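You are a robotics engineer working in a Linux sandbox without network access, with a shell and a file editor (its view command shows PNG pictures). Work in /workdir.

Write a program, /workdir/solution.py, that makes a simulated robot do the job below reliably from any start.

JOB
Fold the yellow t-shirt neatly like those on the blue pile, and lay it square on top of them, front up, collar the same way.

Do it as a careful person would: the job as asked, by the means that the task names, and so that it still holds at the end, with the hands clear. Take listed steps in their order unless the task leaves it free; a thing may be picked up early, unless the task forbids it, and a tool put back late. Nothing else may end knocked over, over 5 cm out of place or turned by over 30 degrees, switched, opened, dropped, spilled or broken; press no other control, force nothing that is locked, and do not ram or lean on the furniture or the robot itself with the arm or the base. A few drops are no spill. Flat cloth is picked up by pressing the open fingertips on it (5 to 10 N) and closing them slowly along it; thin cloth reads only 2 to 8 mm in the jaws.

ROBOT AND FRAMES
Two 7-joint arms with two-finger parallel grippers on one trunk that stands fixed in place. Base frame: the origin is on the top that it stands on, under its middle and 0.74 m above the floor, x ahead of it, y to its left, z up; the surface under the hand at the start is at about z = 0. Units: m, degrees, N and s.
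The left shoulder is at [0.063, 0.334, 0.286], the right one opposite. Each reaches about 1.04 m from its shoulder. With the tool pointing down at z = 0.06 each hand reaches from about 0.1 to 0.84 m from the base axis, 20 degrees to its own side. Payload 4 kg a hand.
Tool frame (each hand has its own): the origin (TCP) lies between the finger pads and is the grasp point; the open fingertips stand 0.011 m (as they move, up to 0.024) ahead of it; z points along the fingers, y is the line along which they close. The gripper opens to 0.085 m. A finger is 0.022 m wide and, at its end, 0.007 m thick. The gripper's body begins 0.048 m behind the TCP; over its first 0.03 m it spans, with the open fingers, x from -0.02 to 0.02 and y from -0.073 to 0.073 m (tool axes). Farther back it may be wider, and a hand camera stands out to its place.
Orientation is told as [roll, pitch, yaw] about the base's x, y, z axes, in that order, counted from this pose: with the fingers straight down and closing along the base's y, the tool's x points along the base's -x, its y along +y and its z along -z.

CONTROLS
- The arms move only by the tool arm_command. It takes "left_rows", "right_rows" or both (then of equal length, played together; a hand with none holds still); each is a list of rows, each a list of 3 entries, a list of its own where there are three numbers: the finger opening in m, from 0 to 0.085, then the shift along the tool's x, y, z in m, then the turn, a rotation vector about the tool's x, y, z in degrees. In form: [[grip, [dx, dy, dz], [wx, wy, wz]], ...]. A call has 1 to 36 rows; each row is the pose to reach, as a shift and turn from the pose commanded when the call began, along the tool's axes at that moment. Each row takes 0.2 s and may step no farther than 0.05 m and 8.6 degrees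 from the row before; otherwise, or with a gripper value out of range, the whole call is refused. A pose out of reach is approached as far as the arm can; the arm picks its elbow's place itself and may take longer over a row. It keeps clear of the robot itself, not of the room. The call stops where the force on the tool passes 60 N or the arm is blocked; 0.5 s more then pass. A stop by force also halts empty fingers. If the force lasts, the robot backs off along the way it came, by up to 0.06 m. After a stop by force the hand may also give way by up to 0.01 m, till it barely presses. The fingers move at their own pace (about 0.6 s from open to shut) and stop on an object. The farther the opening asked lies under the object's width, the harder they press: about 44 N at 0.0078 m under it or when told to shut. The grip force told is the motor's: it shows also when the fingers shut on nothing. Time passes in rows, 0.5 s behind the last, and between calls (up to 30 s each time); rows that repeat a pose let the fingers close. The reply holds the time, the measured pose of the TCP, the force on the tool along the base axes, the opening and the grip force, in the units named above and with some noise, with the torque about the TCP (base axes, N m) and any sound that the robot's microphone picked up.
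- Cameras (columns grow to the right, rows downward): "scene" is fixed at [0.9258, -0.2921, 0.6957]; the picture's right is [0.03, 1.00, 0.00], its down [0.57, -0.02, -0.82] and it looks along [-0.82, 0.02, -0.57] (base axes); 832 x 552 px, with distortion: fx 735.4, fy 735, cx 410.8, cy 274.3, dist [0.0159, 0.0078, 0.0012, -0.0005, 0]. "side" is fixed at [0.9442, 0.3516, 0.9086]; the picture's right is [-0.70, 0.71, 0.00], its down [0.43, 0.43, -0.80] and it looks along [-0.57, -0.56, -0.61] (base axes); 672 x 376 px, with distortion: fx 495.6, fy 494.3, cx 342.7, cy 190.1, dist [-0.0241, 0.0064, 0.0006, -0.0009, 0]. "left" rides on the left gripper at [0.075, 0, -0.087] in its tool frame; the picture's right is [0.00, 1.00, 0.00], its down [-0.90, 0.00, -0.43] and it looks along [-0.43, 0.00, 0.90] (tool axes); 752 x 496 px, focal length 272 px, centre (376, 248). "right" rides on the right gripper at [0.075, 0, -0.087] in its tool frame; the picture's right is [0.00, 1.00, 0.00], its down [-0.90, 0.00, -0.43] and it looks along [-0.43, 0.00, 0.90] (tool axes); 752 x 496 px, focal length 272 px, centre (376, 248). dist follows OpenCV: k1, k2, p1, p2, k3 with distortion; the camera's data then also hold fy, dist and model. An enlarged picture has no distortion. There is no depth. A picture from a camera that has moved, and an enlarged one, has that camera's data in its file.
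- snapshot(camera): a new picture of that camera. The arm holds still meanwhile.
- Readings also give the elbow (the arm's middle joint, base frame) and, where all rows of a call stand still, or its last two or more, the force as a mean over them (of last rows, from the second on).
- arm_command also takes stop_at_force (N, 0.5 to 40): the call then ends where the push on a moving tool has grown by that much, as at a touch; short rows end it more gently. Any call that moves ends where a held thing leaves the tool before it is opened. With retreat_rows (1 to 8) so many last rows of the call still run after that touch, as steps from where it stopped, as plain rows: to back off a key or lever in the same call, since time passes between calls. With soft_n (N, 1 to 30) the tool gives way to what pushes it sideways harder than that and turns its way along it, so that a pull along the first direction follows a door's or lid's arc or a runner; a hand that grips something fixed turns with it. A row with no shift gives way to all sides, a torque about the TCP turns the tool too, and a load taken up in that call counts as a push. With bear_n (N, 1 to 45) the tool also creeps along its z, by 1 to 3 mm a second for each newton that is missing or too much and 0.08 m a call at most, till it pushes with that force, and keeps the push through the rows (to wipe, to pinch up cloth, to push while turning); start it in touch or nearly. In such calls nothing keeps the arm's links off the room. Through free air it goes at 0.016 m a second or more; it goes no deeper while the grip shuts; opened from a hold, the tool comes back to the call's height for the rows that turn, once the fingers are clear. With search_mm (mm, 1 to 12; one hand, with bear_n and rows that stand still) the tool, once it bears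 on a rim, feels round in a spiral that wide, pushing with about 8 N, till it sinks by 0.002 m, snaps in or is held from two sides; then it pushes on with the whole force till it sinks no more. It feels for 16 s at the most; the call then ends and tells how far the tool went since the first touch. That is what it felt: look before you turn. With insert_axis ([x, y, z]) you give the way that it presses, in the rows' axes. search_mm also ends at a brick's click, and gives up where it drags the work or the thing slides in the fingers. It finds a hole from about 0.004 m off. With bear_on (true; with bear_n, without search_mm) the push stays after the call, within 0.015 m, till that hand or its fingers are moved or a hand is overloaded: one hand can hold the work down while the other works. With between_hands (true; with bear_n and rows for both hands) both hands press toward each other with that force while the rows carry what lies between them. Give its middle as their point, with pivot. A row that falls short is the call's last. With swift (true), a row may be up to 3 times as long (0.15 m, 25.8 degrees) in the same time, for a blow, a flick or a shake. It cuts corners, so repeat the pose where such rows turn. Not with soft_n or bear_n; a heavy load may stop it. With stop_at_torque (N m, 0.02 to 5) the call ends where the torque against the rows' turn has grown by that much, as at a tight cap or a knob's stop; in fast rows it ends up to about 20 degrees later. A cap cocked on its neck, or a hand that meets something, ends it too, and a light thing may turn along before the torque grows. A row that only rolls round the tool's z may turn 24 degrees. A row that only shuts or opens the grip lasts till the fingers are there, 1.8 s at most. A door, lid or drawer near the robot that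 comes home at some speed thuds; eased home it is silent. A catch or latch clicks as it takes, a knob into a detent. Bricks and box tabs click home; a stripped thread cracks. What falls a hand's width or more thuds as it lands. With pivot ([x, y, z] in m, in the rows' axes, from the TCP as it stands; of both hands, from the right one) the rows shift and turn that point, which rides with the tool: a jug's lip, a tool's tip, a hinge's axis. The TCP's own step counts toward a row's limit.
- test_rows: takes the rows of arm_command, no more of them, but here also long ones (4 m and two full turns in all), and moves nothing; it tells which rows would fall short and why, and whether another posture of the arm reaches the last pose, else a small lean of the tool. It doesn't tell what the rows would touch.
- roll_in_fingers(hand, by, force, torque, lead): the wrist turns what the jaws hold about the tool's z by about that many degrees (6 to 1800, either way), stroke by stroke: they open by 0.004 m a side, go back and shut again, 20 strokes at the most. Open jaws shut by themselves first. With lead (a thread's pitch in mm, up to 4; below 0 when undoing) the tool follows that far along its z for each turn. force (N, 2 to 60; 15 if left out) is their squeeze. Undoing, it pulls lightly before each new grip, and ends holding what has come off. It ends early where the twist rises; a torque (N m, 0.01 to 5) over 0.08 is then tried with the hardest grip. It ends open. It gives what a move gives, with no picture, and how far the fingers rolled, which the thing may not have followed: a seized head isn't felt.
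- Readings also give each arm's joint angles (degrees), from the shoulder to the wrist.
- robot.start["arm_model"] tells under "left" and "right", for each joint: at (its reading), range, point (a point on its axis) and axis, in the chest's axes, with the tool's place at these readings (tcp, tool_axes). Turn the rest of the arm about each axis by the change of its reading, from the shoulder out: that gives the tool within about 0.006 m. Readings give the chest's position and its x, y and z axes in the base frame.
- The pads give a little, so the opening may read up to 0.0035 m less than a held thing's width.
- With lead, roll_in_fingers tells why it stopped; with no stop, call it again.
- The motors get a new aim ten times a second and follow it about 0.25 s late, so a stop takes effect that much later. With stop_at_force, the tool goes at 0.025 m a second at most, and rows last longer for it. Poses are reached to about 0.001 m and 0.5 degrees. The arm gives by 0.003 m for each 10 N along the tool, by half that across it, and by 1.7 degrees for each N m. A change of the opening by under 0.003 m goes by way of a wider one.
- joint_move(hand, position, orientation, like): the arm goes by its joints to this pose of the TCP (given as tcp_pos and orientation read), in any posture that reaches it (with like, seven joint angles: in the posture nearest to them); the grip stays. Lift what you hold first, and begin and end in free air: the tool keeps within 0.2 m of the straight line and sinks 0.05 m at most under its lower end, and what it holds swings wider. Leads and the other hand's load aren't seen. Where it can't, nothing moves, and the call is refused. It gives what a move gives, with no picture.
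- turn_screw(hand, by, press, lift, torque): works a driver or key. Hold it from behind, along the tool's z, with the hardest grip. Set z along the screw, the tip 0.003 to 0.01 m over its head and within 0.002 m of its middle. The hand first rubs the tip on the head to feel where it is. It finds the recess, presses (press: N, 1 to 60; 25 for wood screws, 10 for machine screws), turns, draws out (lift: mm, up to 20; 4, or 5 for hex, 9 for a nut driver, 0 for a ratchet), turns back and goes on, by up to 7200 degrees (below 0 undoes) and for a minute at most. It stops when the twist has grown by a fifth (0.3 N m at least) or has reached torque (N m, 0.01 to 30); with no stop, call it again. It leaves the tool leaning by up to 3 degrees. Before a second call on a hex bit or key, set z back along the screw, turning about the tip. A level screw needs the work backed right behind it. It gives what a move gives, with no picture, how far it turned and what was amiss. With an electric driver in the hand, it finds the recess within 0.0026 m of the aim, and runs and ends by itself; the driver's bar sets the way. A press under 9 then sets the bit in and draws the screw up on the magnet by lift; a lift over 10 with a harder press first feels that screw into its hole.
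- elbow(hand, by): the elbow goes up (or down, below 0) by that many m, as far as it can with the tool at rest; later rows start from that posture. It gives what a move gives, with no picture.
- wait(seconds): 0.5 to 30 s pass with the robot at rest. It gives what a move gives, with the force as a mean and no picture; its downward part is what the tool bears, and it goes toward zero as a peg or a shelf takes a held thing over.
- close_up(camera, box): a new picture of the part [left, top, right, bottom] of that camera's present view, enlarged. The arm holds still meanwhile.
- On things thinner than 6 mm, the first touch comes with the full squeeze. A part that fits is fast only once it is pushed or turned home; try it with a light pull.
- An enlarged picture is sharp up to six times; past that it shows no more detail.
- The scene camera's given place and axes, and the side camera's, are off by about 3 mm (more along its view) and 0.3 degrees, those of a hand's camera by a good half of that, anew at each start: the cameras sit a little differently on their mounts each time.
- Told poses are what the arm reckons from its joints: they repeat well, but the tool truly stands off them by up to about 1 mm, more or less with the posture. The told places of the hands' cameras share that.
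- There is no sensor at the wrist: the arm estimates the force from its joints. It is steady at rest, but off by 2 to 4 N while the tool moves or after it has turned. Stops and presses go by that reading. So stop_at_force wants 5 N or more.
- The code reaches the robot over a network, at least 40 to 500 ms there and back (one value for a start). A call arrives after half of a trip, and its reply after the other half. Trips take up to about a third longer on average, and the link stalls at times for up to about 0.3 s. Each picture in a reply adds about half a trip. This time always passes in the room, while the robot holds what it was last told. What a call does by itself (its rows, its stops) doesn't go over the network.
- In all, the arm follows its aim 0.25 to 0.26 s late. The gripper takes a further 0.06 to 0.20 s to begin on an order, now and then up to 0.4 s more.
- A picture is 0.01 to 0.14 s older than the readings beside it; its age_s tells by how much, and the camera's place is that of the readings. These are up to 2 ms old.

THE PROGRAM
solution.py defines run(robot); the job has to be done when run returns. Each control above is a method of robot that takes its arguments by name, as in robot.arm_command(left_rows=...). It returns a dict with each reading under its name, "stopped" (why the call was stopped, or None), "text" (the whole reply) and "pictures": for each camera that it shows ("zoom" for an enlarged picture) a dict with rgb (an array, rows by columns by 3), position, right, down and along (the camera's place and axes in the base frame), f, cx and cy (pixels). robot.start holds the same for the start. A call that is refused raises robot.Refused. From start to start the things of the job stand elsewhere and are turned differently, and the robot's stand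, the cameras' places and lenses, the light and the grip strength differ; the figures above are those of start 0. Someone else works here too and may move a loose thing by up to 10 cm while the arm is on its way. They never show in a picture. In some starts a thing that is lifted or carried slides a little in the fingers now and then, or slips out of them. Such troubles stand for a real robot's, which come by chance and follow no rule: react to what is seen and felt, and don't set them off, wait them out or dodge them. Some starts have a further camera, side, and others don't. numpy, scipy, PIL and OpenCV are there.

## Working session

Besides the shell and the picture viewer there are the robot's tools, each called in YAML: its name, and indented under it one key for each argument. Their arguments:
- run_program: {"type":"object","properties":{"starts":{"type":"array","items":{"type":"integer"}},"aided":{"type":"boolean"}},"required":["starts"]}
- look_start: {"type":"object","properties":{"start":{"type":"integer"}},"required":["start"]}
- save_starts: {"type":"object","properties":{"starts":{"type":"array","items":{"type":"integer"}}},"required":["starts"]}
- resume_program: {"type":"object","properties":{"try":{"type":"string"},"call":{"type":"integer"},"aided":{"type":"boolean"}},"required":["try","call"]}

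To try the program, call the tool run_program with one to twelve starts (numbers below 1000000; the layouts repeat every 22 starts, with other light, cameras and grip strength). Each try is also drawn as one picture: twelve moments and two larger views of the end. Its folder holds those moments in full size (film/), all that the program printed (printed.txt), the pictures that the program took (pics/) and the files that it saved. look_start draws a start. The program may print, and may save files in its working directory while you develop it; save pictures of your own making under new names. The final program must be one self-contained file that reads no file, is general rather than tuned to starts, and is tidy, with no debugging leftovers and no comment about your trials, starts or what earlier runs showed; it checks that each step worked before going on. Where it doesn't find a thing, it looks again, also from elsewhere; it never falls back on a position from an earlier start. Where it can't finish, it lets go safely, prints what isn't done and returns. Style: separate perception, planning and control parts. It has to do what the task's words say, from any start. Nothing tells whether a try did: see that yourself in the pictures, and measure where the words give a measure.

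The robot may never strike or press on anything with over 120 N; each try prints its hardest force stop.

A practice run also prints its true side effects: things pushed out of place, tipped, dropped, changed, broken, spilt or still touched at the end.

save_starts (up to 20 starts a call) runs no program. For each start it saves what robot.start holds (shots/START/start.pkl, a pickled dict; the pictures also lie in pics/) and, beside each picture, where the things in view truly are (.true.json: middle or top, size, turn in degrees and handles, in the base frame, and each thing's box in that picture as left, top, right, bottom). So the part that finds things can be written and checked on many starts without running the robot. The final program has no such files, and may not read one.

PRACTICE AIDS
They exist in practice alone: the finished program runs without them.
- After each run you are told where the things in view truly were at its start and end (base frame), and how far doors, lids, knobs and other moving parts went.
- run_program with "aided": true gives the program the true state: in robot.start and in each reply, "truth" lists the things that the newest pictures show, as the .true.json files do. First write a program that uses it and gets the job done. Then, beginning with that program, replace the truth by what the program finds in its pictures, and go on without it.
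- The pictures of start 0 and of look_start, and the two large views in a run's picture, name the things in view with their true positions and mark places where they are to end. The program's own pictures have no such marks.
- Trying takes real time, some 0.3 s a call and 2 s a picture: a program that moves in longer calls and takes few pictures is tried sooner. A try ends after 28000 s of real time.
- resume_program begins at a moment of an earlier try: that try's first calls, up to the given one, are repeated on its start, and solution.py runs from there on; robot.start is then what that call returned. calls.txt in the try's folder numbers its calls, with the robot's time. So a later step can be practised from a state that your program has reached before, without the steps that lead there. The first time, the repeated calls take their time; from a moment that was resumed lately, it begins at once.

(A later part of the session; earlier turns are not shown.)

```bash
cd /workdir && cat src/c_kin.py src/d_plan.py
```

```text
# ---------------------------------------------------------------------------
# Planning: poses and reach
# ---------------------------------------------------------------------------

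SHUT, AJAR, OPEN = 0.0, 0.04, 0.085
FINGERTIP = 0.024
FINGERS_DOWN = np.diag([-1.0, 1.0, -1.0])
UPRIGHT = (0.0, 0.0)


def tilt(lean):
    return Rotation.from_rotvec([lean[1], -lean[0], 0.0], degrees=True).as_matrix()


@dataclass
class Pose:
    """A pose of a tool. Its camera looks towards the yaw and its jaws close across that.

    The lean is a vector in degrees: the way that the fingers point off the vertical.
    """
    position: np.ndarray
    yaw: float
    grip: float = SHUT
    lean: np.ndarray = UPRIGHT

    def __post_init__(self):
        self.position, self.lean = np.array(self.position, float), np.array(self.lean, float)

    @property
    def axes(self):
        return tilt(self.lean) @ Rotation.from_euler("z", self.yaw, degrees=True).as_matrix() @ FINGERS_DOWN

    @property
    def fingertips(self):
        return self.position + FINGERTIP * self.axes[:, 2]

    def with_fingertips_at(self, point):
        return self.shifted(point - self.fingertips)

    def shifted(self, shift):
        return replace(self, position=self.position + shift)

    def towards(self, other, share):
        return Pose(*(a + share * (b - a) for a, b in zip(vars(self).values(), vars(other).values())))


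def hand_clearance(poses):
    """The gap between the two hands, each taken as balls round its fingers, body, camera and wrist."""
    balls = np.array([[0, 0, 0, 0.02], [0, -0.045, -0.07, 0.022], [0, 0.045, -0.07, 0.022], [0.075, 0, -0.095, 0.025],
                      [0.055, 0, -0.2, 0.03], *([0, 0, z, 0.042] for z in np.arange(-0.1, -0.33, -0.03))])
    left, right = (pose.position + balls[:, :3] @ pose.axes.T for pose in poses)
    return (norm(left[:, None] - right, axis=2) - balls[:, 3:] - balls[:, 3]).min()


class Chain:
    """The kinematics of one arm."""

    def __init__(self, model, chest):
        self.rest = np.array(model["at"], float)
        self.ranges = np.array(model["range"], float)
        self.points = np.array(model["point"]) + chest
        self.axes = np.array([direction(np.array(axis, float)) for axis in model["axis"]])
        self.tcp = np.array(model["tcp"]) + chest
        self.tool = Rotation.from_matrix(np.array(model["tool_axes"]).T).as_matrix()
        self.shoulder = np.r_[self.points[0, :2], self.points[1, 2]]
        self.upper_arm = norm(self.points[3] - self.points[1])
        self.forearm = norm(self.points[5] - self.points[3])
        self.hand = norm(self.tcp - self.points[5])

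    def forward(self, joints):
        """The tool's position and axes, and each joint's place and axis."""
        turns = Rotation.from_rotvec(self.axes * np.radians(joints - self.rest)[:, None]).as_matrix()
        rotation, shift = np.eye(3), np.zeros(3)
        points, axes = [], []
        for turn, point, axis in zip(turns, self.points, self.axes):
            points.append(rotation @ point + shift)
            axes.append(rotation @ axis)
            shift = shift + rotation @ (point - turn @ point)
            rotation = rotation @ turn
        return rotation @ self.tcp + shift, rotation @ self.tool, np.array(points), np.array(axes)

    def bearing(self, pose):
        """The heading from the shoulder to the wrist."""
        return heading(pose.position - self.hand * pose.axes[:, 2] - self.shoulder)

    def posture(self, pose):
        """Joint angles for the pose with the elbow up."""
        goal = pose.axes
        seeds = [np.array([self.bearing(pose) * self.axes[0, 2], 25, 0, 95, 0, 60, roll]) for roll in range(-150, 151, 60)]
        joints = min(seeds, key=lambda seed: angle_between(self.forward(seed)[1], goal))
        for _ in range(40):
            position, tool, points, axes = self.forward(joints)
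            error = np.r_[pose.position - position, 0.3 * Rotation.from_matrix(goal @ tool.T).as_rotvec()]
            if norm(error) < 3e-4:
                break
            jacobian = np.vstack([np.cross(axes, position - points).T, 0.3 * axes.T])
            jacobian[:, 2] = 0
            step = np.degrees(jacobian.T @ np.linalg.solve(jacobian @ jacobian.T + 1e-4 * np.eye(6), error))
            joints = np.clip(joints + step * 20 / max(np.abs(step).max(), 20), *self.ranges.T)
        self.residual = norm(error)  # dev
        return joints

    def at_ease(self, position, leans):
        """Which of these leans leave the elbow and the wrist well inside their ranges."""
        size = np.radians(norm(leans, axis=1))
        fingers = np.c_[np.radians(leans) * np.sinc(size / np.pi)[:, None], -np.cos(size)]
        wrist = position - self.hand * fingers - self.shoulder
        reach, radius = norm(wrist, axis=1), norm(wrist[:, :2], axis=1)
        cosine = (reach ** 2 + self.forearm ** 2 - self.upper_arm ** 2) / (2 * reach * self.forearm)
        slope = np.arctan2(wrist[:, 2], radius) - np.arccos(np.clip(cosine, -1, 1))
        forearm = np.c_[wrist[:, :2] * (np.cos(slope) / radius)[:, None], np.sin(slope)]
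        return ((reach > 0.258) & (reach < self.upper_arm + self.forearm - 0.02)
                & (radius > np.interp(position[2], (0.15, 0.28), (0.2, 0.0)))
                & ((forearm * fingers).sum(1) > np.cos(np.radians(108))))

    def leaned(self, pose, level_jaws=False):
        """The pose leaning just as much more as the arm needs to reach it, or None."""
        offset = (pose.position - self.shoulder)[:2]
        way = direction(offset) * (1 if norm(offset) > 0.4 or pose.position[2] > 0.45 else -1)
        if level_jaws:
            way = unit(pose.yaw) * np.sign(unit(pose.yaw) @ way)
        leans = pose.lean + np.arange(0, 60, 0.5)[:, None] * way
        reached = self.at_ease(pose.position, leans)
        return replace(pose, lean=leans[np.argmax(reached)]) if reached.any() else None


# ---------------------------------------------------------------------------
# Planning: looks, pinches and the ways of the hands
# ---------------------------------------------------------------------------

INSET = 0.014
CORNER_INSET = 0.02
FINGER_WIDTH = 0.022
SLEEVE_HOLD = (0.223, 0.325)
HEM_HOLD = (HALF_BODY - INSET, CORNER_INSET)
FOLD_LOOP = 0.033
SPRING_BACK = 0.014  # The side folds open by this much while the shirt is carried.


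def view_pose(chain, target, height):
    """A pose from which the hand's camera sees the table round the target."""
    sideways = target[1] - chain.shoulder[1]
    x = max(target[0] + 0.015, chain.shoulder[0] + np.sqrt(max(0.28 ** 2 - sideways ** 2, 0.15 ** 2)))
    return Pose([x, target[1], height], 180, OPEN, (np.degrees(np.arctan2(target[0] + 0.015 - x, height + 0.09)), 0))


@dataclass
class Pinch:
    """A grip on the cloth just inside an edge: out is the heading off the cloth, level the height of its support."""
    point: np.ndarray
    out: float
    yaw: float
    lean: np.ndarray = UPRIGHT
    level: float = 0.0
    opening: float = AJAR

    def pose(self, height, grip):
        """The pose with the lowest edge of the shut fingertips this far over the support."""
        slant = np.radians(norm(self.lean))
        point = self.point + 0.006 * np.sin(2 * slant) * direction(np.array(self.lean))
        tips = at(point, self.level + height + FINGER_WIDTH / 2 * np.sin(slant))
        return Pose(tips, self.yaw, grip, self.lean).with_fingertips_at(tips)

    def approach(self):
        """Down onto the cloth, a light press, then shut."""
        return [self.pose(height, grip) for height, grip in (
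            (0.01, self.opening), (0.004, self.opening), (-0.0025, self.opening), *[(0.0, SHUT)] * 5)]


def plan_pinch(chain, point, out, yaw_near, leeway=30, level=0.0):
    """The most upright pinch across the edge that the arm reaches with both fingertips down, or None."""
    options = []
    for turn in range(-leeway, leeway + 1, 5):
        yaw = nearest_turn(heading(out) + 90, yaw_near, 180) + turn
        pinch = Pinch(point, heading(out) + turn, yaw, UPRIGHT, level)
        for _ in range(3):
            pose = chain.leaned(pinch.pose(0.0, SHUT), level_jaws=True)
            if pose is None:
                break
            pinch.lean = pose.lean
        if pose and 15 < yaw - chain.bearing(pose) < 345 and -55 < pinch.lean @ unit(yaw) < 25:
            options.append((abs(turn) + 2 * norm(pinch.lean), turn, pinch))
    return min(options)[2] if options else None


def cuff_point(cuff):
    return cuff.tip + CORNER_INSET * cuff.along - INSET * cuff.out


def first_hold(chain, cloth, edge, pile):
    """A pinch on a shirt that lies anyhow: on a cuff, with the camera towards its tip, or else on an outermost end."""
    def pinch_at(point, out, yaw):
        on_pile = pile.beyond(point[None]).max() < 0.015
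        if 0.14 < point[0] < edge - 0.005 and norm(point - chain.shoulder[:2]) > 0.16:
            return plan_pinch(chain, point, out, yaw, 90, level=pile.height if on_pile else 0.0)
        return None

    holds = [(cuff_point(cuff), cuff.out, heading(cuff.along) + 180) for cuff in find_cuffs(cloth) if cuff.score > -1.0]
    log("cuffs", find_cuffs(cloth)[:2])  # dev
    # A shirt that has been drawn out has the end that hung lowest to the left.
    offsets, favoured = cloth.outline - cloth.centre, unit(90 if cloth.centre[1] < pile.centre[1] - 0.15 else -135)
    for offset in offsets[np.argsort(-norm(offsets, axis=1) - 0.5 * offsets @ favoured)[::5]]:
        holds.append((cloth.centre + offset - CORNER_INSET * direction(offset), direction(offset), 180))
    return next(filter(None, (pinch_at(*hold) for hold in holds)), None)


def side_hold(chains, side, cuff, edge):
    """Pinches on the sleeve and the hem corner of the shirt's far side."""
    overhang = cuff_point(cuff)[0] - (edge - 0.008)
    on_table = cuff_point(cuff) + np.clip(overhang / max(-cuff.along[0], 0.1), 0, CUFF / 2) * cuff.along
    return {LEFT: plan_pinch(chains[LEFT], on_table, cuff.out, 90),
            RIGHT: plan_pinch(chains[RIGHT], side.point(*HEM_HOLD), side.out, 90)}


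def fold_legs(pinches, hinge, out, height, start=0):
    """The way on which the hands turn a flap over the line through the hinge; out points to the flap."""
    legs = []
    for angle in (angle for angle in (25, 55, 90, 125, 155, 180) if angle >= start):
        leg, share = {}, angle / 180
        for hand, pinch in pinches.items():
            length = (pinch.point - hinge) @ out
            swing = 2 * nearest_turn(heading(out) - pinch.out, 0)
            lean = np.array(pinch.lean) * (1 - share * max(0, 1 - 20 / max(norm(pinch.lean), 1)))
            tips = at(pinch.point - length * (1 - np.cos(np.radians(angle))) * out,
                      height * min(2 * share, 1) + 0.75 * length * np.sin(np.radians(angle)))
            leg[hand] = Pose(tips, pinch.yaw + share * swing, SHUT, lean).with_fingertips_at(tips)
        legs.append(leg)
    return legs


class Workplace:
    """The free part of the table to the right of the pile, and the ways of the hands over it."""

    def __init__(self, edge, pile, right_shoulder):
        self.edge = edge
        self.end = min(pile.corners()[:, 1].min() - 0.028, 0.1)
        self.middle = np.array([edge - 0.17, self.end - 0.28])
        self.near_fold_x = min(edge - 0.22, 0.23)
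        self.half_fold_y = min(self.end - 0.02, -0.06)
        # The first fold runs far enough in for the far sleeve to lie on the table, but clear of the right arm's foot.
        self.width, self.foot = pile.width - SPRING_BACK, right_shoulder[0] + 0.05
        hinge = max(edge - 0.335, self.foot)
        collar = min(self.end - 0.025, -0.055)
        self.far_side = Side(np.array([hinge + pile.width / 2 + HALF_BODY, collar - LENGTH - 0.015]), unit(90), unit(0))

    def draw_out(self):
        """The right hand lifts the shirt by one point and trails it down along the table."""
        return [{RIGHT: Pose([self.middle[0], self.end - back, z], 142)}
                for back, z in ((0.03, 0.56), (0.03, 0.56), (0.05, 0.5), (0.2, 0.29), (0.38, 0.13), (0.5, 0.06))]

    def spread_by_sleeves(self, span):
        """Both hands hang the shirt in front of the table and draw it in over the edge."""
        return [{LEFT: Pose([self.edge + x, self.middle[1] + span / 2, z], 180, SHUT, (0, -lean)),
                 RIGHT: Pose([self.edge + x, self.middle[1] - span / 2, z], 180)}
                for x, z, lean in ((-0.12, 0.2, 0), (0.02, 0.43, 10), (0.05, 0.3, 10), (-0.15, 0.26, 20), (-0.27, 0.2, 28))]

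    def gather(self):
        """The hands lift a sleeve and the hem corner under it."""
        return {LEFT: Pose([self.edge - 0.2, self.end - 0.04, 0.36], 150, SHUT, (0, -20)),
                RIGHT: Pose([self.edge - 0.02, self.end - 0.26, 0.3], 135)}

    def lay_face_down(self):
        """Hanging from one side, at first with its collar low, the shirt is drawn in over the table's edge."""
        span, ahead = 0.29, 0.089
        goal = self.far_side.point(HALF_BODY - 0.25, SLEEVE_HOLD[1])
        legs = []
        for x, z, hem_rise in ((self.edge + 0.02, 0.44, 0.03), (self.edge + 0.05, 0.18, 0.14),
                               (self.edge + 0.02, 0.18, 0), (self.edge - 0.12, 0.16, 0), (goal[0], 0.186, 0)):
            sleeve = np.array([x, goal[1] + 0.14 * (x - goal[0]), z])
            hem = sleeve + [ahead, -np.sqrt(span ** 2 - ahead ** 2 - hem_rise ** 2), hem_rise]
            legs.append({LEFT: Pose(sleeve, 98, SHUT, (-12 if x < 0.25 else 0, 0)), RIGHT: Pose(hem, 98)})
        return legs

    def near_fold(self, side):
        """The hands lay the side that they hold over the back; side is the other one."""
        held = {hand: Pinch(side.point(-across, up), heading(-side.out) + slant, heading(side.up) + slant, lean)
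                for hand, (across, up), slant, lean in ((LEFT, SLEEVE_HOLD, 30, (-5, -10)), (RIGHT, HEM_HOLD, 0, UPRIGHT))}
        legs = fold_legs(held, side.point(-self.width / 2 - 0.009, 0), -side.out, 0.012, start=55)
        for leg in legs:
            tips = leg[LEFT].fingertips
            inwards = np.interp(tips[0] - self.foot, (-0.07, 0.03), (-35, -5))
            leg[LEFT] = replace(leg[LEFT], lean=(inwards, -10)).with_fingertips_at(tips)
            leg[RIGHT].position[0] = max(leg[RIGHT].position[0], self.foot + 0.025)
        legs[0][RIGHT] = legs[1][RIGHT].shifted([0, 0, 0.01])
        return legs

    def far_fold(self, side, pinches, near_half):
        """The hands pull the shirt clear of the robot by its far side and lay that side over the back."""
        x = max(self.near_fold_x + near_half + HALF_BODY, side.corner[0], side.point(HALF_BODY, 0.3)[0])
        goal = Side(np.array([x, side.point(0, 0)[1]]), unit(90), unit(0))
        turn = heading(goal.up) - heading(side.up)
        pulled = {hand: replace(pinch, point=goal.point(*side.coordinates(pinch.point)), out=pinch.out + turn,
                                yaw=pinch.yaw + turn) for hand, pinch in pinches.items()}
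        hinge = goal.point(self.width / 2 + 0.017 + 0.7 * (self.width / 2 - near_half), 0)
        return [{hand: pinch.pose(0.012, SHUT) for hand, pinch in pulled.items()},
                *fold_legs(pulled, hinge, goal.out, 0.016)]

    def set_down(self, pose):
        """The left hand, holding the shirt alone from this pose, brings it onto the table and lowers it."""
        z = max(pose.position[2], 0.2)
        return [{LEFT: replace(pose, position=at(point, height))} for point, height in (
            (pose.position, z), (self.middle + (-0.1, 0.2), z), (self.middle + (-0.1, 0.24), 0.06))]


class EndHold:
    """Both hands side by side over the box's upper end, pinching all its layers. They lean apart to make room."""

    def __init__(self, box, cloth, span, bite):
        self.box, self.pinches = box, {}
        inset, opening = bite / 2 - 0.005, bite + 0.01
        self.depth = bite - 0.017
        for hand, outwards in ((LEFT, normal(box.up)), (RIGHT, -normal(box.up))):
            end = cloth.rim(box.point(box.length / 2 - 0.04, 0) + span / 2 * outwards, box.up)
            lean = -np.interp(span, (0.03, 0.13), (30.5, 9)) * outwards - 10 * box.up
            self.pinches[hand] = Pinch(end - inset * box.up, heading(box.up), nearest_turn(heading(box.up) + 90, 180),
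                                       lean, box.height, opening)
        self.middle = np.mean([pinch.point for pinch in self.pinches.values()], axis=0)

    def leg(self, middle, z, turn=0.0, flip=0.0):
        """The hands with the end taut between them here, turned about the vertical and flipped end over end."""
        spin = Rotation.from_euler("z", turn, degrees=True)
        roll = Rotation.from_rotvec(-flip * at(normal(self.box.up), 0), degrees=True)
        poses = {}
        for hand, pinch in self.pinches.items():
            tips = at(middle, z) + 1.06 * (spin * roll).apply(at(pinch.point - self.middle, 0))
            apart = spin.apply(at(pinch.lean - (pinch.lean @ self.box.up) * self.box.up, 0))[:2]
            # Both wrists keep away from the robot's shoulders, and the left one out from under the right arm.
            clear = (np.interp(middle[0], (0.1, 0.28), (-32, 0)), np.interp(tips[1], (-0.33, -0.1), (-30, 0)) * (hand == LEFT))
            poses[hand] = Pose(tips, pinch.yaw + turn, SHUT, apart + clear).with_fingertips_at(tips)
        return poses


def shoulder_hold(strip, cloth):
    """A hold near the corners, wide open so that it takes in the sloping shoulders of the side flaps."""
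    return EndHold(strip, cloth, max(strip.width - 0.04, 0.13), VARIANT[0])


def fold_hold(box, cloth):
    """A hold on the fold of a folded shirt, above the weight of its sleeves, which would else swing its sides open."""
    return EndHold(replace(box, up=-box.up, height=box.height + 0.0015), cloth, *VARIANT[1])


def half_fold_legs(hold, length, fold_y):
    """The shoulders are lifted, the hem is drawn after them, and they are laid back over it to give this length."""
    up, flap = hold.box.up, length - hold.depth - 0.014
    fold = hold.middle - (flap + FOLD_LOOP) * up
    fold = fold + max(fold_y - fold[1], 0) * up
    arc = ((0.55, 0.18, 60), (0, 0.175, 90), (-0.4, 0.155, 115), (-0.7, 0.115, 145), (-0.92, 0.065, 170), (-1, 0.03, 180))
    return [hold.leg(hold.middle + 0.01 * up, 0.07, flip=30),
            *(hold.leg(fold + share * flap * up, z, flip=flip) for share, z, flip in arc)]


def approach_legs(hold, pile):
    """The folded shirt is lifted by its fold and turned, to hang behind the pile's collar end."""
    turn = nearest_turn(heading(-pile.up) - heading(hold.box.up), 0)
    way = pile.point(pile.length / 2 + 0.015, 0) - hold.middle
    return [hold.leg(hold.middle - 0.02 * hold.box.up, hold.box.height + 0.14),
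            *(hold.leg(hold.middle + share * way, pile.height + hold.box.length - hold.depth + 0.02, spin * turn)
              for share, spin in ((0, 0.2), (0.5, 0.8), (1, 1)))]


def laying_legs(hold, pile):
    """From there it is drawn onto the pile."""
    turn = nearest_turn(heading(-pile.up) - heading(hold.box.up), 0)
    return [hold.leg(pile.point(pile.length / 2 + 0.015, 0), pile.height + hold.box.length - hold.depth - 0.018, turn),
            hold.leg(pile.point(hold.depth - pile.length / 2, 0), pile.height + 0.012, turn)]
```

```bash
cd /workdir && cat src/e_arms.py
```

```text
# ---------------------------------------------------------------------------
# Control: the arms
# ---------------------------------------------------------------------------

class Setback(Exception):
    """A step did not work out."""


class Arms:
    """Moves the tools through poses and keeps track of where they are."""

    ROW_SHIFT, ROW_TURN, ROWS_PER_CALL = 0.048, 8.4, 36

    def __init__(self, robot):
        self.robot = robot
        self.readings = robot.start
        chest = np.array(robot.start["chest position"])
        self.chains = {hand: Chain(robot.start["arm_model"][hand], chest) for hand in HANDS}
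        self.poses = {hand: self.measured(hand, min(self.gap(hand), OPEN)) for hand in HANDS}

    def gap(self, hand):
        return self.readings[f"{hand}_finger_gap"]

    def holds(self, hand):
        return self.poses[hand].grip == SHUT and self.gap(hand) > 0.0002

    def measured(self, hand, grip):
        axes = Rotation.from_euler("xyz", self.readings[f"{hand}_orientation"], degrees=True).as_matrix() @ FINGERS_DOWN
        lean = unit(heading(axes[:, 2])) * np.degrees(np.arctan2(norm(axes[:2, 2]), -axes[2, 2]))
        pose = Pose(self.readings[f"{hand}_tcp_pos"], heading(-(tilt(lean).T @ axes)[:, 0]), grip, lean)
        chain, joints = self.chains[hand], self.readings[f"{hand}_joint angles"]
        return replace(pose, yaw=nearest_turn(pose.yaw, chain.bearing(pose) + 180 + joints[6] * chain.axes[0, 2]))

    def reachable(self, hand, pose):
        return self.chains[hand].leaned(pose) or pose

    def picture(self, hand):
        reply = self.robot.snapshot(camera=hand)
        log("PIC", STAGE[0], hand)  # dev
        for t in reply.get("truth", []):  # dev
            if "yellow" in t["name"]: log("    truth", {k: v for k, v in t.items() if k not in ("name", "box")})  # dev
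            elif "blue" in t["name"] and STAGE[0] == "check": log("    blue", {k: v for k, v in t.items() if k not in ("name", "box")})  # dev
        return {**reply["pictures"][hand], "shut": hand in HANDS and self.poses[hand].grip == SHUT}

    def path(self, start, goal, step):
        """For each hand the poses, one a row, that lead from its start to its goal."""
        count = max(1, *(int(np.ceil(max(norm(goal[hand].position - start[hand].position) / step,
                                         abs(goal[hand].yaw - start[hand].yaw) / self.ROW_TURN))) for hand in start))
        while count < 150:
            path = {hand: [self.reachable(hand, start[hand].towards(goal[hand], row / count))
                           for row in range(1, count)] + [goal[hand]] for hand in start}
            if all(angle_between(a.axes, b.axes) <= self.ROW_TURN
                   for hand in start for a, b in zip([start[hand]] + path[hand], path[hand])):
                return path
            count += 1 + count // 8
        raise Setback("the arms cannot follow the way")

    def move(self, *legs, step=ROW_SHIFT):
        """Passes through the legs, each a pose for one hand or both."""
        start = {hand: self.poses[hand] for hand in HANDS if any(hand in leg for leg in legs)}
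        paths = {hand: [] for hand in start}
        for leg in legs:
            goal = {hand: self.reachable(hand, leg[hand]) if hand in leg else start[hand] for hand in start}
            for hand, poses in self.path(start, goal, step).items():
                paths[hand] += poses
            start = goal
        count = max(map(len, paths.values()))
        gaps = [hand_clearance(pair) for pair in zip(*(paths.get(hand, [self.poses[hand]] * count) for hand in HANDS))]
        if min(gaps) < 0.04: log("    clearance", min(gaps))  # dev
        if min(gaps) < min(0.004, hand_clearance(self.poses.values()) - 0.002):
            raise Setback("the hands would meet")
        for first in range(0, count, self.ROWS_PER_CALL):
            self.play({hand: poses[first:first + self.ROWS_PER_CALL] for hand, poses in paths.items()})

    def rows(self, hand, poses):
        origin, back = self.poses[hand].position, self.poses[hand].axes.T
        return [[float(np.clip(pose.grip, SHUT, OPEN)), (back @ (pose.position - origin)).tolist(),
                 Rotation.from_matrix(back @ pose.axes).as_rotvec(degrees=True).tolist()] for pose in poses]

    def play(self, paths):
        try:
            self.readings = self.robot.arm_command(**{f"{hand}_rows": self.rows(hand, paths[hand]) for hand in paths})
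        except self.robot.Refused as refusal:
            raise Setback(f"a move was refused ({refusal})") from refusal
        goals = {hand: poses[-1] for hand, poses in paths.items()}
        self.poses.update(goals); self.report("rows %d" % max(map(len, paths.values())))  # dev
        reached = {hand: self.measured(hand, goal.grip) for hand, goal in goals.items()}
        short = any(norm(reached[hand].position - goal.position) > 0.02 for hand, goal in goals.items())
        if self.readings["stopped"] or short or "out of reach" in self.readings["text"]:
            self.poses.update(reached)
            raise Setback(f"a move ended early ({self.readings['stopped'] or 'out of reach'})")
        self.poses.update(goals)

    def raise_elbows(self):
        """The elbows sag sideways over many moves; this brings them up again. Open hands have to be in free air."""
        for hand, pose in self.poses.items():
            sag = abs(self.readings[f"{hand}_joint angles"][2])
            if pose.grip != SHUT and sag > 55:
                self.swing(hand, pose)
            elif pose.grip == SHUT and sag > 35:
                with suppress(self.robot.Refused):
                    self.readings = self.robot.elbow(hand=hand, by=0.15)
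                    self.report("elbow " + hand)  # dev

    def swing(self, hand, pose):
        """Brings an empty hand to the pose by way of its joints, with the elbow up."""
        pose = replace(self.reachable(hand, pose), grip=self.poses[hand].grip)
        orientation = Rotation.from_matrix(pose.axes @ FINGERS_DOWN).as_euler("xyz", degrees=True)
        try:
            self.readings = self.robot.joint_move(hand=hand, position=pose.position.tolist(),
                                                  orientation=orientation.tolist(),
                                                  like=self.chains[hand].posture(pose).tolist())
        except self.robot.Refused:
            log("swing refused", traceback.format_exc()[-300:])  # dev
            self.move({hand: pose})
        else:
            self.poses[hand] = self.measured(hand, pose.grip) if self.readings["stopped"] else pose
            self.report("swing")  # dev

    def report(self, tag):  # dev
        r = self.readings  # dev
        who = "/".join(f.name for f in traceback.extract_stack()[:-1] if f.filename == __file__ and f.name not in ("run", "play", "move"))  # dev
        log(f"[{who} {tag}] t={r['clock']:.1f} wall={time.time() - T0:.0f}" + (f" STOP={r['stopped']}" if r["stopped"] else ""))  # dev
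        for h in HANDS:  # dev
            log("   ", h[0], np.array(r[h + "_tcp_pos"]), "yaw %.0f" % self.poses[h].yaw, np.round(self.poses[h].lean), "F", r[h + "_ft_force"], "gap", r[h + "_finger_gap"], r[h + "_grasp_force"], "q", np.round(r[h + "_joint angles"]).astype(int), "err %.4f" % norm(self.poses[h].position - r[h + "_tcp_pos"]))  # dev
        extra = [l for l in r["text"].split("\n") if l and not l.startswith(("left_", "right_", "chest", "clock")) and "joints allow" not in l]  # dev
        if extra: log("    NOTE", extra)  # dev
```

```bash
cd /workdir && cat src/f_job.py; cat dev/exp.py; cat dev/ed.py
```

```text
# ---------------------------------------------------------------------------
# Control: the job
# ---------------------------------------------------------------------------

class Missed(Setback):
    """A step failed before it disturbed the shirt, so it can simply be tried again."""


class Job:
    def __init__(self, robot):
        self.arms = Arms(robot)
        self.chains = self.arms.chains
        self.start_pictures = [robot.start["pictures"][hand] for hand in HANDS if hand in robot.start["pictures"]]
        self.edge = self.pile = self.place = self.expected = None
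        self.turns = self.layings = 0
        self.face_down = False
        self.last_aim = np.zeros(2)

    # Looking

    def make_way(self, hand, target):
        """The leg that takes the other hand out of this one's way to the target; it is empty if the other holds on."""
        other = RIGHT if hand == LEFT else LEFT
        y = max(target[1] + 0.35, 0.1) if other == LEFT else min(target[1] - 0.35, -0.3)
        return {} if self.arms.poses[other].grip == SHUT else {other: Pose([0.36, y, 0.33], 180, OPEN)}

    def view(self, hand, target, height):
        """A picture of the table round the target."""
        self.arms.move({**self.make_way(hand, target), hand: view_pose(self.chains[hand], target, height)})
        self.arms.raise_elbows()
        return self.arms.picture(hand)

    def cloth_in(self, picture, level=CLOTH_LEVEL):
        cloth = Cloth(TopView(picture, level), self.edge)
        if not cloth.found:
            raise Setback("the shirt is not where it should be")
        return cloth

    def look(self, hand, target, height, level=CLOTH_LEVEL):
        """The shirt near the target; a second look is taken if the first one does not show all of it."""
        cloth = self.cloth_in(self.view(hand, target, height), level)
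        if not cloth.whole and norm(cloth.centre - target) > 0.03:
            cloth = self.cloth_in(self.view(hand, cloth.centre, max(height, 0.42)), level)
        return cloth

    def survey(self):
        """Finds the table's edge and measures the pile."""
        self.arms.swing(LEFT, Pose([0.36, 0.2, 0.38], 180, OPEN, (-5, 0)))
        self.arms.swing(RIGHT, Pose([0.36, -0.3, 0.42], 180, OPEN, (-3, 0)))
        edges, pile = [], None
        for picture in self.look_round():
            edges += filter(None, [find_table_edge(picture)])
            pile = find_pile(picture, 0.04) or pile
            if pile and len(edges) > 2:
                break
        if not (pile and edges):
            raise Missed("the pile or the table's edge is not to be seen")
        pair = [self.view(LEFT, pile.centre + (0, y), 0.3) for y in (-0.08, 0.08)]
        pile = find_pile(pair[0], pile.height) or pile
        height = surface_level(pair, pile.centre) + FACE_DROP
        self.edge, self.pile = np.median(edges), find_pile(pair[1], height) or replace(pile, height=height)
        log("edge", edges, "pile", self.pile)  # dev
        self.place = Workplace(self.edge, self.pile, self.chains[RIGHT].shoulder)
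        return self.take_sleeve

    def look_round(self):
        yield from self.start_pictures
        yield from map(self.arms.picture, HANDS)
        for hand, target in ((LEFT, (0.3, 0.0)), (LEFT, (0.3, 0.45)), (LEFT, (0.5, 0.2)), (RIGHT, (0.4, -0.6))):
            yield self.view(hand, target, 0.42)

    def locate_pile(self):
        for shift in ((0, 0), (0, 0.12), (0.08, -0.1), (-0.08, 0)):
            pile = find_pile(self.view(LEFT, self.pile.centre + shift, 0.38), self.pile.height)
            if pile and pile.length * pile.width > 0.85 * self.pile.length * self.pile.width:
                self.pile = pile
                log("pile", pile)  # dev
                return True
        return False

    def find_shirt(self):
        for hand, target in ((RIGHT, self.place.middle), (RIGHT, (0.3, -0.65)), (LEFT, self.pile.centre)):
            cloth = Cloth(TopView(self.view(hand, target, 0.42)), self.edge)
            if cloth.found:
                return self.look(RIGHT if cloth.centre[1] < 0.05 else LEFT, cloth.centre, 0.28 if cloth.area < 0.05 else 0.42)
        raise Missed("the shirt is not to be seen")

    # Gripping

    def pinch(self, cloth, pinches):
        """Takes hold of the cloth, after a last look whether it still lies as it did, and tries the hold."""
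        if not all(pinches.values()):
            raise Setback("the place to grip is out of reach")
        log("pinch", pinches)  # dev
        above = {hand: pinch.pose(0.1, pinch.opening) for hand, pinch in pinches.items()}
        apart = {hand: pose.shifted([0, 0.07 if hand == LEFT else -0.07, 0.05]) for hand, pose in above.items()}
        hand, pinch = list(pinches.items())[-1]
        try:
            self.arms.move(*([apart, above] if len(pinches) == 2 else [{**self.make_way(hand, pinch.point), **above}]))
        except Setback as setback:
            self.park(pinches)
            raise Missed(f"the way to the shirt is blocked: {setback}") from setback
        confirmed, self.last_aim = norm(pinch.point - self.last_aim) < 0.015, pinch.point
        if not (confirmed or cloth.unmoved_at(pinch.point, TopView(self.arms.picture(hand), cloth.view.level))):
            raise Missed("the shirt seems to have moved")
        try:
            self.arms.move(*(dict(zip(pinches, poses)) for poses in zip(*(pinch.approach() for pinch in pinches.values()))))
            self.carry({hand: pinch.pose(0.015, SHUT) for hand, pinch in pinches.items()})
        except Setback as setback:
            self.release(pinches)
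            raise Missed(f"the pinch failed: {setback}") from setback

    def carry(self, *legs, **options):
        self.arms.move(*legs, **options)
        if any(self.arms.poses[hand].grip == SHUT and not self.arms.holds(hand) for hand in HANDS):
            raise Setback("the shirt slipped out of the fingers")

    def release(self, hands, away=(0, 0)):
        opened = {hand: replace(self.arms.poses[hand], grip=AJAR) for hand in hands}
        self.arms.move(opened, *({hand: pose.shifted(at(away, z)) for hand, pose in opened.items()} for z in (0.02, 0.11)))

    def smooth_out(self, away):
        """Both hands let go of an edge and brush the ridge that the pinch has raised flat, off the cloth."""
        opened = {hand: replace(self.arms.poses[hand], grip=0.02) for hand in HANDS}
        self.arms.move(*({hand: pose.shifted(at(reach * away, z)) for hand, pose in opened.items()}
                         for reach, z in (*[(0, 0)] * 4, (0.01, 0.005), (0.022, 0.018), (0.03, 0.06))), step=0.008)
        self.arms.move(self.shifted_hands([0, 0, 0.06]))

    def shifted_hands(self, shift):
        return {hand: self.arms.poses[hand].shifted(shift) for hand in HANDS}

    def between_hands(self):
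        return np.mean([self.arms.poses[hand].fingertips[:2] for hand in HANDS], axis=0)

    def draw_out(self):
        self.arms.raise_elbows()
        held = self.arms.poses[RIGHT]
        aside = Pose([0.36, max(self.place.end, held.position[1]) + 0.28, 0.33], 180, OPEN)
        self.carry({RIGHT: held.shifted([0, 0, max(0.2 - held.position[2], 0)]), LEFT: aside}, *self.place.draw_out())

    def let_go(self):
        """Lays down whatever is held and takes both hands up and clear."""
        with suppress(Setback):
            if self.arms.holds(RIGHT):
                self.release([LEFT])
                self.draw_out()
            elif self.arms.holds(LEFT):
                self.arms.move(*self.place.set_down(self.arms.poses[LEFT]))
        shut = [hand for hand in HANDS if self.arms.poses[hand].grip == SHUT]
        if shut:
            with suppress(Setback):
                self.release(shut)
        self.park(HANDS)

    def park(self, hands):
        for hand in hands:
            with suppress(Setback):
                self.arms.swing(hand, Pose([0.38, 0.3 if hand == LEFT else -0.3, 0.36], 180))

    # The steps; each returns the one that is to follow.

    def take_sleeve(self):
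        """Draws the shirt out along the table by one sleeve."""
        cloth = self.find_shirt()
        pinch = first_hold(self.chains[RIGHT], cloth, self.edge, self.pile)
        self.pinch(cloth, {RIGHT: pinch})
        if pinch.point[1] < self.place.end - 0.15 and self.locate_pile():
            self.place = Workplace(self.edge, self.pile, self.chains[RIGHT].shoulder)
        self.draw_out()
        return self.spread

    def spread(self):
        """Takes the other sleeve too and lays the body out flat."""
        cloth = self.cloth_in(self.view(LEFT, self.place.middle + (0, 0.15), 0.25))
        held = self.arms.poses[RIGHT].position[:2]
        cuff = find_far_cuff(cloth, held)
        log("far cuff", cuff)  # dev
        if norm(cuff.tip - held) < 0.28:
            raise Setback("the shirt has not come apart")
        self.pinch(cloth, {LEFT: plan_pinch(self.chains[LEFT], cuff_point(cuff), cuff.out, 170)})
        self.carry(*self.place.spread_by_sleeves(min(norm(cuff_point(cuff) - held) - 0.01, 0.42)))
        self.release([RIGHT])
        return self.take_hem

    def take_hem(self):
        """Takes the hem corner under the held sleeve."""
        cloth = self.cloth_in(self.view(RIGHT, self.place.middle + (0.08, 0), 0.28))
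        hem = find_hem(cloth, unit(0))
        log("hem", hem)  # dev
        if not hem or norm(hem[1].corner - self.arms.poses[LEFT].position[:2]) < 0.13:
            raise Setback("the hem does not lie straight")
        self.pinch(cloth, {RIGHT: plan_pinch(self.chains[RIGHT], hem[1].point(*HEM_HOLD), hem[1].out, 180)})
        self.carry(self.place.gather())
        self.turns = 0
        return self.turn_over

    def turn_over(self):
        """Lays the shirt on its other face, draws it in until the far sleeve is on the table and folds the near side."""
        goal = self.place.far_side
        self.turns += 1
        self.arms.raise_elbows()
        self.carry(*self.place.lay_face_down())
        for pulls_left in (3, 2, 1, 0):
            hem_part, collar_part = (self.cloth_in(self.arms.picture(hand)) for hand in (RIGHT, LEFT))
            side = self.far_side(hem_part, collar_part)[0]
            overhang = (side.point(HALF_BODY, 0.3) - goal.corner) @ goal.out
            log("drag", overhang)  # dev
            if overhang < 0.008 or not pulls_left:
                break
            self.carry(self.shifted_hands(min(overhang, 0.06) * np.array([-0.5, 0, 0.9])))
        self.face_down = not (hem_part.front_shows or collar_part.front_shows)
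        self.carry(*self.place.near_fold(side), step=0.035)
        self.release(HANDS, 0.015 * side.out)
        return self.take_far_side

    def far_side(self, hem_part, collar_part):
        """The far side of the spread shirt, and the length that it loses in creases."""
        side = find_side(hem_part, self.place.far_side.up)
        log("side", side, "want", self.place.far_side.corner)  # dev
        if not side:
            raise Setback("the shirt does not lie flat")
        log("   true", true_to_collar(collar_part, side), len(hem_part.motif), len(collar_part.motif))  # dev
        return true_to_collar(collar_part, side)

    def take_far_side(self):
        """Folds the far side in if the first fold is right; if not, lifts the shirt by that side to lay it anew."""
        cloth = self.look(RIGHT, self.place.far_side.point(0.07, LENGTH / 2), 0.42)
        side, creased = self.far_side(cloth, cloth)
        cuff = find_sleeve(cloth, side)
        if not cuff:
            raise Setback("the far sleeve does not lie spread out")
        middles = [side.point(0, up) for up in np.linspace(0.04, 0.34, 7)]
        near_half = np.array([norm(cloth.rim(middle, -side.out) - middle) for middle in middles])
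        log("cuff", cuff, cuff and side.coordinates(cuff.tip), "half widths", near_half)  # dev
        right = self.face_down and creased < 0.015 and np.abs(near_half - self.place.width / 2).max() < 0.02
        if FAULT == "flip" and self.turns == 1: right = False  # dev
        if not right and self.turns > 5:
            raise Setback("the first fold does not come out straight")
        pinches = side_hold(self.chains, side, cuff, self.edge)
        self.pinch(cloth, pinches)
        if not right:
            self.carry(self.shifted_hands([0, 0, 0.25]))
            return self.turn_over
        self.carry(*self.place.far_fold(side, pinches, near_half.mean()), step=0.035)
        self.expected = self.between_hands() + (-0.03, 0.03)
        self.release(HANDS, (-0.015, 0))
        return self.fold_in_half

    def fold_in_half(self):
        """Lays the chest over the hem, which brings the front up."""
        cloth = self.look(RIGHT, self.expected, 0.33, 0.008)
        strip = fitted_box(cloth, unit(90))
        log("strip", strip, strip.beyond(cloth.outline))  # dev
        if (abs(strip.width - self.place.width) > 0.022 or abs(strip.length - LENGTH) > 0.025
                or strip.beyond(cloth.outline)[2:].max() > 0.02):
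            raise Setback("the sides are not folded to the pile's width")
        hold = shoulder_hold(strip, cloth)
        self.pinch(cloth, hold.pinches)
        self.carry(*half_fold_legs(hold, self.pile.length, self.place.half_fold_y), step=0.04)
        self.expected = self.between_hands() + 0.07 * strip.up
        self.smooth_out(-strip.up)
        self.layings = 0
        return self.pick_up

    def pick_up(self):
        """Takes the folded shirt from the table to the pile."""
        if not self.locate_pile():
            raise Missed("the pile is not to be seen")
        cloth = self.look(RIGHT, self.expected, 0.28, 0.012)
        box = fitted_box(cloth, unit(-90))
        log("bundle", box, box.beyond(cloth.outline))  # dev
        fault = folding_fault(cloth, box, self.pile, slack=0.012)
        if fault:
            raise Setback(fault)
        return self.lay_on_pile(cloth, box)

    def lay_on_pile(self, cloth, box):
        hold = fold_hold(box, cloth)
        self.pinch(cloth, hold.pinches)
        self.carry(*approach_legs(hold, self.pile), step=0.04)
        self.pile = track_pile(self.arms.picture(RIGHT), self.pile)
        self.carry(approach_legs(hold, self.pile)[-1], *laying_legs(hold, self.pile), step=0.03)
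        self.release(HANDS)
        self.layings += 1
        return self.check

    def check(self):
        """Measures the shirt on the pile, and lays it again if it is not square on it."""
        picture = self.view(LEFT, self.pile.centre - (0.06, 0), 0.36)
        cloth = self.cloth_in(picture, self.pile.height + 0.012)
        self.pile = track_pile(picture, self.pile)
        box = replace(fitted_box(cloth, self.pile.up), height=self.pile.height)
        log("result", self.pile.beyond(cloth.outline), box, box.beyond(cloth.outline), cloth.front_shows)  # dev
        fault = folding_fault(cloth, box, self.pile)
        off = np.abs(self.pile.beyond(cloth.outline)).max()
        if FAULT == "relay": return self.lay_on_pile(cloth, box) if self.layings < len(VARIANT) else None  # dev
        if self.layings < 3 and (fault or off > 0.02) and not folding_fault(cloth, box, self.pile, slack=0.012):
            return self.lay_on_pile(cloth, box)
        if fault or off > SIZE_TOLERANCE:
            raise Setback(fault or "it does not lie square on the pile")
        return None

    def work(self):
        """Takes the steps in turn. A miss is tried again at once; after a worse setback the folding begins anew."""
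        step, misses, restarts = self.survey, 0, 0
        if RESUME: step = getattr(self, RESUME["step"])  # dev
        while step:
            log("=====", step.__name__); STAGE[0] = step.__name__  # dev
            if self.pile: log("STATE", repr(dict(step=step.__name__, clock=self.arms.readings["clock"], edge=float(self.edge), pile=[np.array(v).tolist() for v in vars(self.pile).values()], expected=np.array(self.expected).tolist(), poses={h: [np.array(v).tolist() for v in vars(p).values()] for h, p in self.arms.poses.items()})))  # dev
            if self.arms.readings["clock"] > GIVE_UP and step.__name__ in ("take_sleeve", "turn_over"): return print("GAVE UP")  # dev
            try:
                step, misses = step(), 0
            except Setback as setback:
                print(f"Setback in {step.__name__}: {setback}.")
                log(f"Setback in {step.__name__}: {setback}.")  # dev
                misses += 1
                if isinstance(setback, Missed) and misses < 3:
                    continue
                self.let_go()
                if not self.place or restarts == 8:
                    print(f"Not done: the shirt does not lie neatly folded on the pile; {setback}.")
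                    return
                step, misses, restarts = self.take_sleeve, 0, restarts + 1
        print("Done: the shirt lies folded on the pile.")


def run(robot):
    if RESUME: robot.start.update(RESUME["start"]); robot.start.setdefault("pictures", {})  # dev
    job = Job(robot)
    global VARIANT, FAULT  # dev
    FAULT = None  # dev
    k = int(np.random.default_rng().integers(8))  # dev
    VARIANT = ((0.043, 0.058)[k % 2], ((0.078, 0.05), (0.085, 0.06))[k // 2 % 2])  # dev
    if RESUME:  # dev
        job.edge, job.expected = RESUME["edge"], np.array(RESUME["expected"])  # dev
        job.pile = Box(*(np.array(v) if isinstance(v, list) else v for v in RESUME["pile"]))  # dev
        job.place = Workplace(job.edge, job.pile, job.chains[RIGHT].shoulder)  # dev
        job.arms.poses.update({h: Pose(*p) for h, p in RESUME.get("poses", {}).items()}); job.arms.readings.setdefault("stopped", None); job.arms.readings.setdefault("text", ""); job.arms.report("resume")  # dev
        VARIANT = RESUME.get("variant") or VARIANT  # dev
    log("variant", str((VARIANT, FAULT)).replace(" ", ""))  # dev
    try: return job.work()  # dev
    except Exception: log(traceback.format_exc()); print("CRASH"); return  # dev
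    job.work()

def _half(self):
    V = VARIANT[2]
    cloth = self.look(RIGHT, self.expected, 0.33, 0.008)
    strip = fitted_box(cloth, unit(90)); log("strip", strip, strip.beyond(cloth.outline))
    hold = shoulder_hold(strip, cloth)
    self.pinch(cloth, hold.pinches)
    legs = half_fold_legs(hold, self.pile.length, self.place.half_fold_y)
    legs = [{h: p.shifted([dx, 0, dz * (1 if h == RIGHT else -1) + dh]) for h, p in leg.items()} for leg, dx, dz, dh in zip(legs, V.get("dx", [0] * 7), V.get("dz", [0] * 7), V.get("dh", [0] * 7))]
    if V.get("trace"):
        for leg in legs:
            self.carry(leg, step=0.04); self.arms.picture(V["trace"])
    else:
        self.carry(*legs, step=0.04)
    self.expected = self.between_hands() + 0.07 * strip.up
    self.smooth_out(-strip.up)
    cloth = self.look(RIGHT, self.expected, 0.28, 0.012)
    box = fitted_box(cloth, unit(-90))
    log("bundle", box, box.beyond(cloth.outline))
Job.fold_in_half = _half; _half.__name__ = "fold_in_half"
def sub(f,a,b):
    s=open(f).read(); assert s.count(a)==1,(f,a,s.count(a)); open(f,'w').write(s.replace(a,b))
def cut(f,a,b,new):
    s=open(f).read(); i=s.index(a); j=s.index(b,i) if b else len(s); open(f,'w').write(s[:i]+new+s[j:])
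A,B,C,D,E,F=['/workdir/src/'+n for n in 'a_head.py b_see.py c_kin.py d_plan.py e_arms.py f_job.py'.split()]
```

```bash
cd /workdir && grep -n "class EndHold" -A16 dev/src_025/d_plan.py; grep -n "def shoulder_hold" -A10 dev/src_025/d_plan.py; cat dev/seq.py dev/fin.py dev/fin2.py dev/sum.py
```

```text
181:class EndHold:
182-    """Both hands side by side over the box's upper end, pinching all its layers. They lean apart to make room."""
183-
184-    def __init__(self, box, cloth, span, inset, opening):
185-        self.box, self.pinches = box, {}
186-        for hand, outwards in ((LEFT, normal(box.up)), (RIGHT, -normal(box.up))):
187-            end = cloth.rim(box.point(box.length / 2 - 0.04, 0) + span / 2 * outwards, box.up)
188-            lean = -np.interp(span, (0.06, 0.13), (24, 9)) * outwards - 10 * box.up
189-            self.pinches[hand] = Pinch(end - inset * box.up, heading(box.up), nearest_turn(heading(box.up) + 90, 180),
190-                                       lean, box.height, opening)
191-        self.middle = np.mean([pinch.point for pinch in self.pinches.values()], axis=0)
192-
193-    def leg(self, middle, z, turn=0.0, flip=0.0):
194-        """The hands with the end taut between them here, turned about the vertical and flipped end over end."""
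195-        spin = Rotation.from_euler("z", turn, degrees=True)
196-        roll = Rotation.from_rotvec(-flip * at(normal(self.box.up), 0), degrees=True)
197-        poses = {}
207:def shoulder_hold(strip, cloth):
208-    """A hold near the corners, wide open so that it takes in the sloping shoulders of the side flaps."""
209-    return EndHold(strip, cloth, max(strip.width - 0.04, 0.13), 0.018, 0.05)
210-
211-
212-def fold_hold(box, cloth):
213-    """A hold on the fold of a folded shirt, above the weight of its sleeves, which would else swing its sides open."""
214-    return EndHold(replace(box, up=-box.up, height=box.height + 0.0015), cloth, VARIANT[0], 0.008, AJAR)
215-
216-
217-def half_fold_legs(hold, length, fold_y):
import sys; sys.path.insert(0,'dev')
from st import *
ims=[];lab=[]; K=int(sys.argv[2])
for r in runs(int(sys.argv[1])):
    fs=[f for s,c,f in st(r) if s=='check' and c=='left']
    L=open(f'runs/{r}/log.txt').read()
    if 'bundle' not in L: continue
    pile=eval(re.findall(r'STATE (.*)',L)[-1])['pile'][0]
    b=[float(x) for x in re.findall(r'bundle Box\(centre=array\(\[(.*?)\]',L)[0].split(',')]
    ims.append(np.ascontiguousarray(np.rot90(ov(get(r,'pick_up','right',0),b[0]-.15,b[0]+.15,b[1]-.15,b[1]+.15,res=.001,z=.016,grid=False),-1))); lab.append(r[9:]+' '+re.findall(r'variant \(\((.*?)[,)]',L)[0])
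    for f in (fs+[None]*K)[:K]:
        ims.append(ov(f,pile[0]-0.15,pile[0]+0.15,pile[1]-0.15,pile[1]+0.15,res=.001,z=0.055,grid=False) if f else ims[-1]*0); lab.append('')
mont(ims,(K+1)*(8//(K+1)),1520//((K+1)*(8//(K+1))),'dev/m.png',lab)
import sys; sys.path.insert(0,'dev')
from st import *
ims=[];lab=[]
for r in runs(int(sys.argv[1])):
    fs=[f for s,c,f in st(r) if s=='check' and c=='left']
    L=open(f'runs/{r}/log.txt').read()
    for f in fs:
        pile=eval(re.findall(r'STATE (.*)',L)[-1])['pile'][0]
        ims.append(ov(f,pile[0]-0.16,pile[0]+0.16,pile[1]-0.16,pile[1]+0.16,res=0.32/380,z=0.055,grid=False)); lab.append(r[9:]+' '+f.split('/')[-1][:5])
mont(ims,5 if len(ims)>12 else 4,380,'dev/m.png',lab)
"""final measures from the pictures only (works for the final build)"""
import sys; sys.path.insert(0,'dev')
from st import *
import solution as S
S.log=lambda *a:None
mm=lambda v:' '.join('%d'%round(x*1000) for x in np.atleast_1d(v))
ims=[];lab=[]
for r in runs(int(sys.argv[1])):
    fs=sorted(glob.glob(f'runs/{r}/pics/*left.png'))
    pile=None
    for f in fs[-2::-1]:
        pile=S.find_pile(load(f),.042)
        if pile and pile.length*pile.width>.04: break
    c=S.Cloth(S.TopView(load(fs[-1]),.054),.6)
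    if not c.found: print(r,'no cloth'); continue
    b=S.fitted_box(c,pile.up); e=pile.beyond(c.outline)
    print(r[9:],'edges',mm(e),'size diff',mm([e[0]+e[1],e[2]+e[3]]),'box',mm([b.length,b.width]),'out',mm(b.beyond(c.outline)),'turn %.0f'%S.nearest_turn(S.heading(b.up)-S.heading(pile.up),0),'|',open(f'runs/{r}/printed.txt').read().strip().replace('\n',' / '))
    p=pile.centre
    im=ov(fs[-1],p[0]-0.16,p[0]+0.16,p[1]-0.16,p[1]+0.16,res=0.32/380,z=0.055,grid=False)
    cv2.polylines(im,[np.int32((pile.corners()-p+.16)[:,::-1]*380/.32)],True,(255,0,0),1)
    ims.append(im); lab.append(r[9:])
mont(ims,4,380,'dev/m.png',lab)
import sys; sys.path.insert(0,'dev')
from st import *
num=lambda s:np.array([float(x) for x in re.findall(r'-?\d+\.\d*(?:e-?\d+)?',s)])
mm=lambda v:' '.join('%d'%round(x*1000) for x in np.atleast_1d(v))
for r in runs(int(sys.argv[1])):
    out=[r[9:]]; t=None
    for l in open(f'runs/{r}/log.txt'):
        v=num(l) if not l.startswith('STATE') else 0
        if l.startswith('    truth'): t=eval(l[10:])
        if l.startswith('variant'): out.append(l.split()[-1])
        if l.startswith('Setback') or 'NOTE' in l or 'STOP' in l: out.append('!'+l.strip()[:90])
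        if 'half widths' in l: w=num(l.split('half')[1]); out.append('half %s'%mm([w.min(),w.max()]))
        if l.startswith('strip'): out.append('strip '+mm(v[4:6]))
        if l.startswith('bundle'): out.append('bun %s (%s) %.0f°'%(mm(v[4:6]),mm(v[7:]),v[2]*57)+(' z'+mm(t['top_z']) if t else ''))
        if l.startswith('track'): out.append('tr '+mm(v.max()))
        if l.startswith('result'): out.append('RES edges %s; %s (%s) %.0f°'%(mm(v[:4]),mm(v[8:10]),mm(v[11:]),-v[7]*57)+(' z'+mm(t['top_z']-.042) if t else ''))
    print(' | '.join(out))
```

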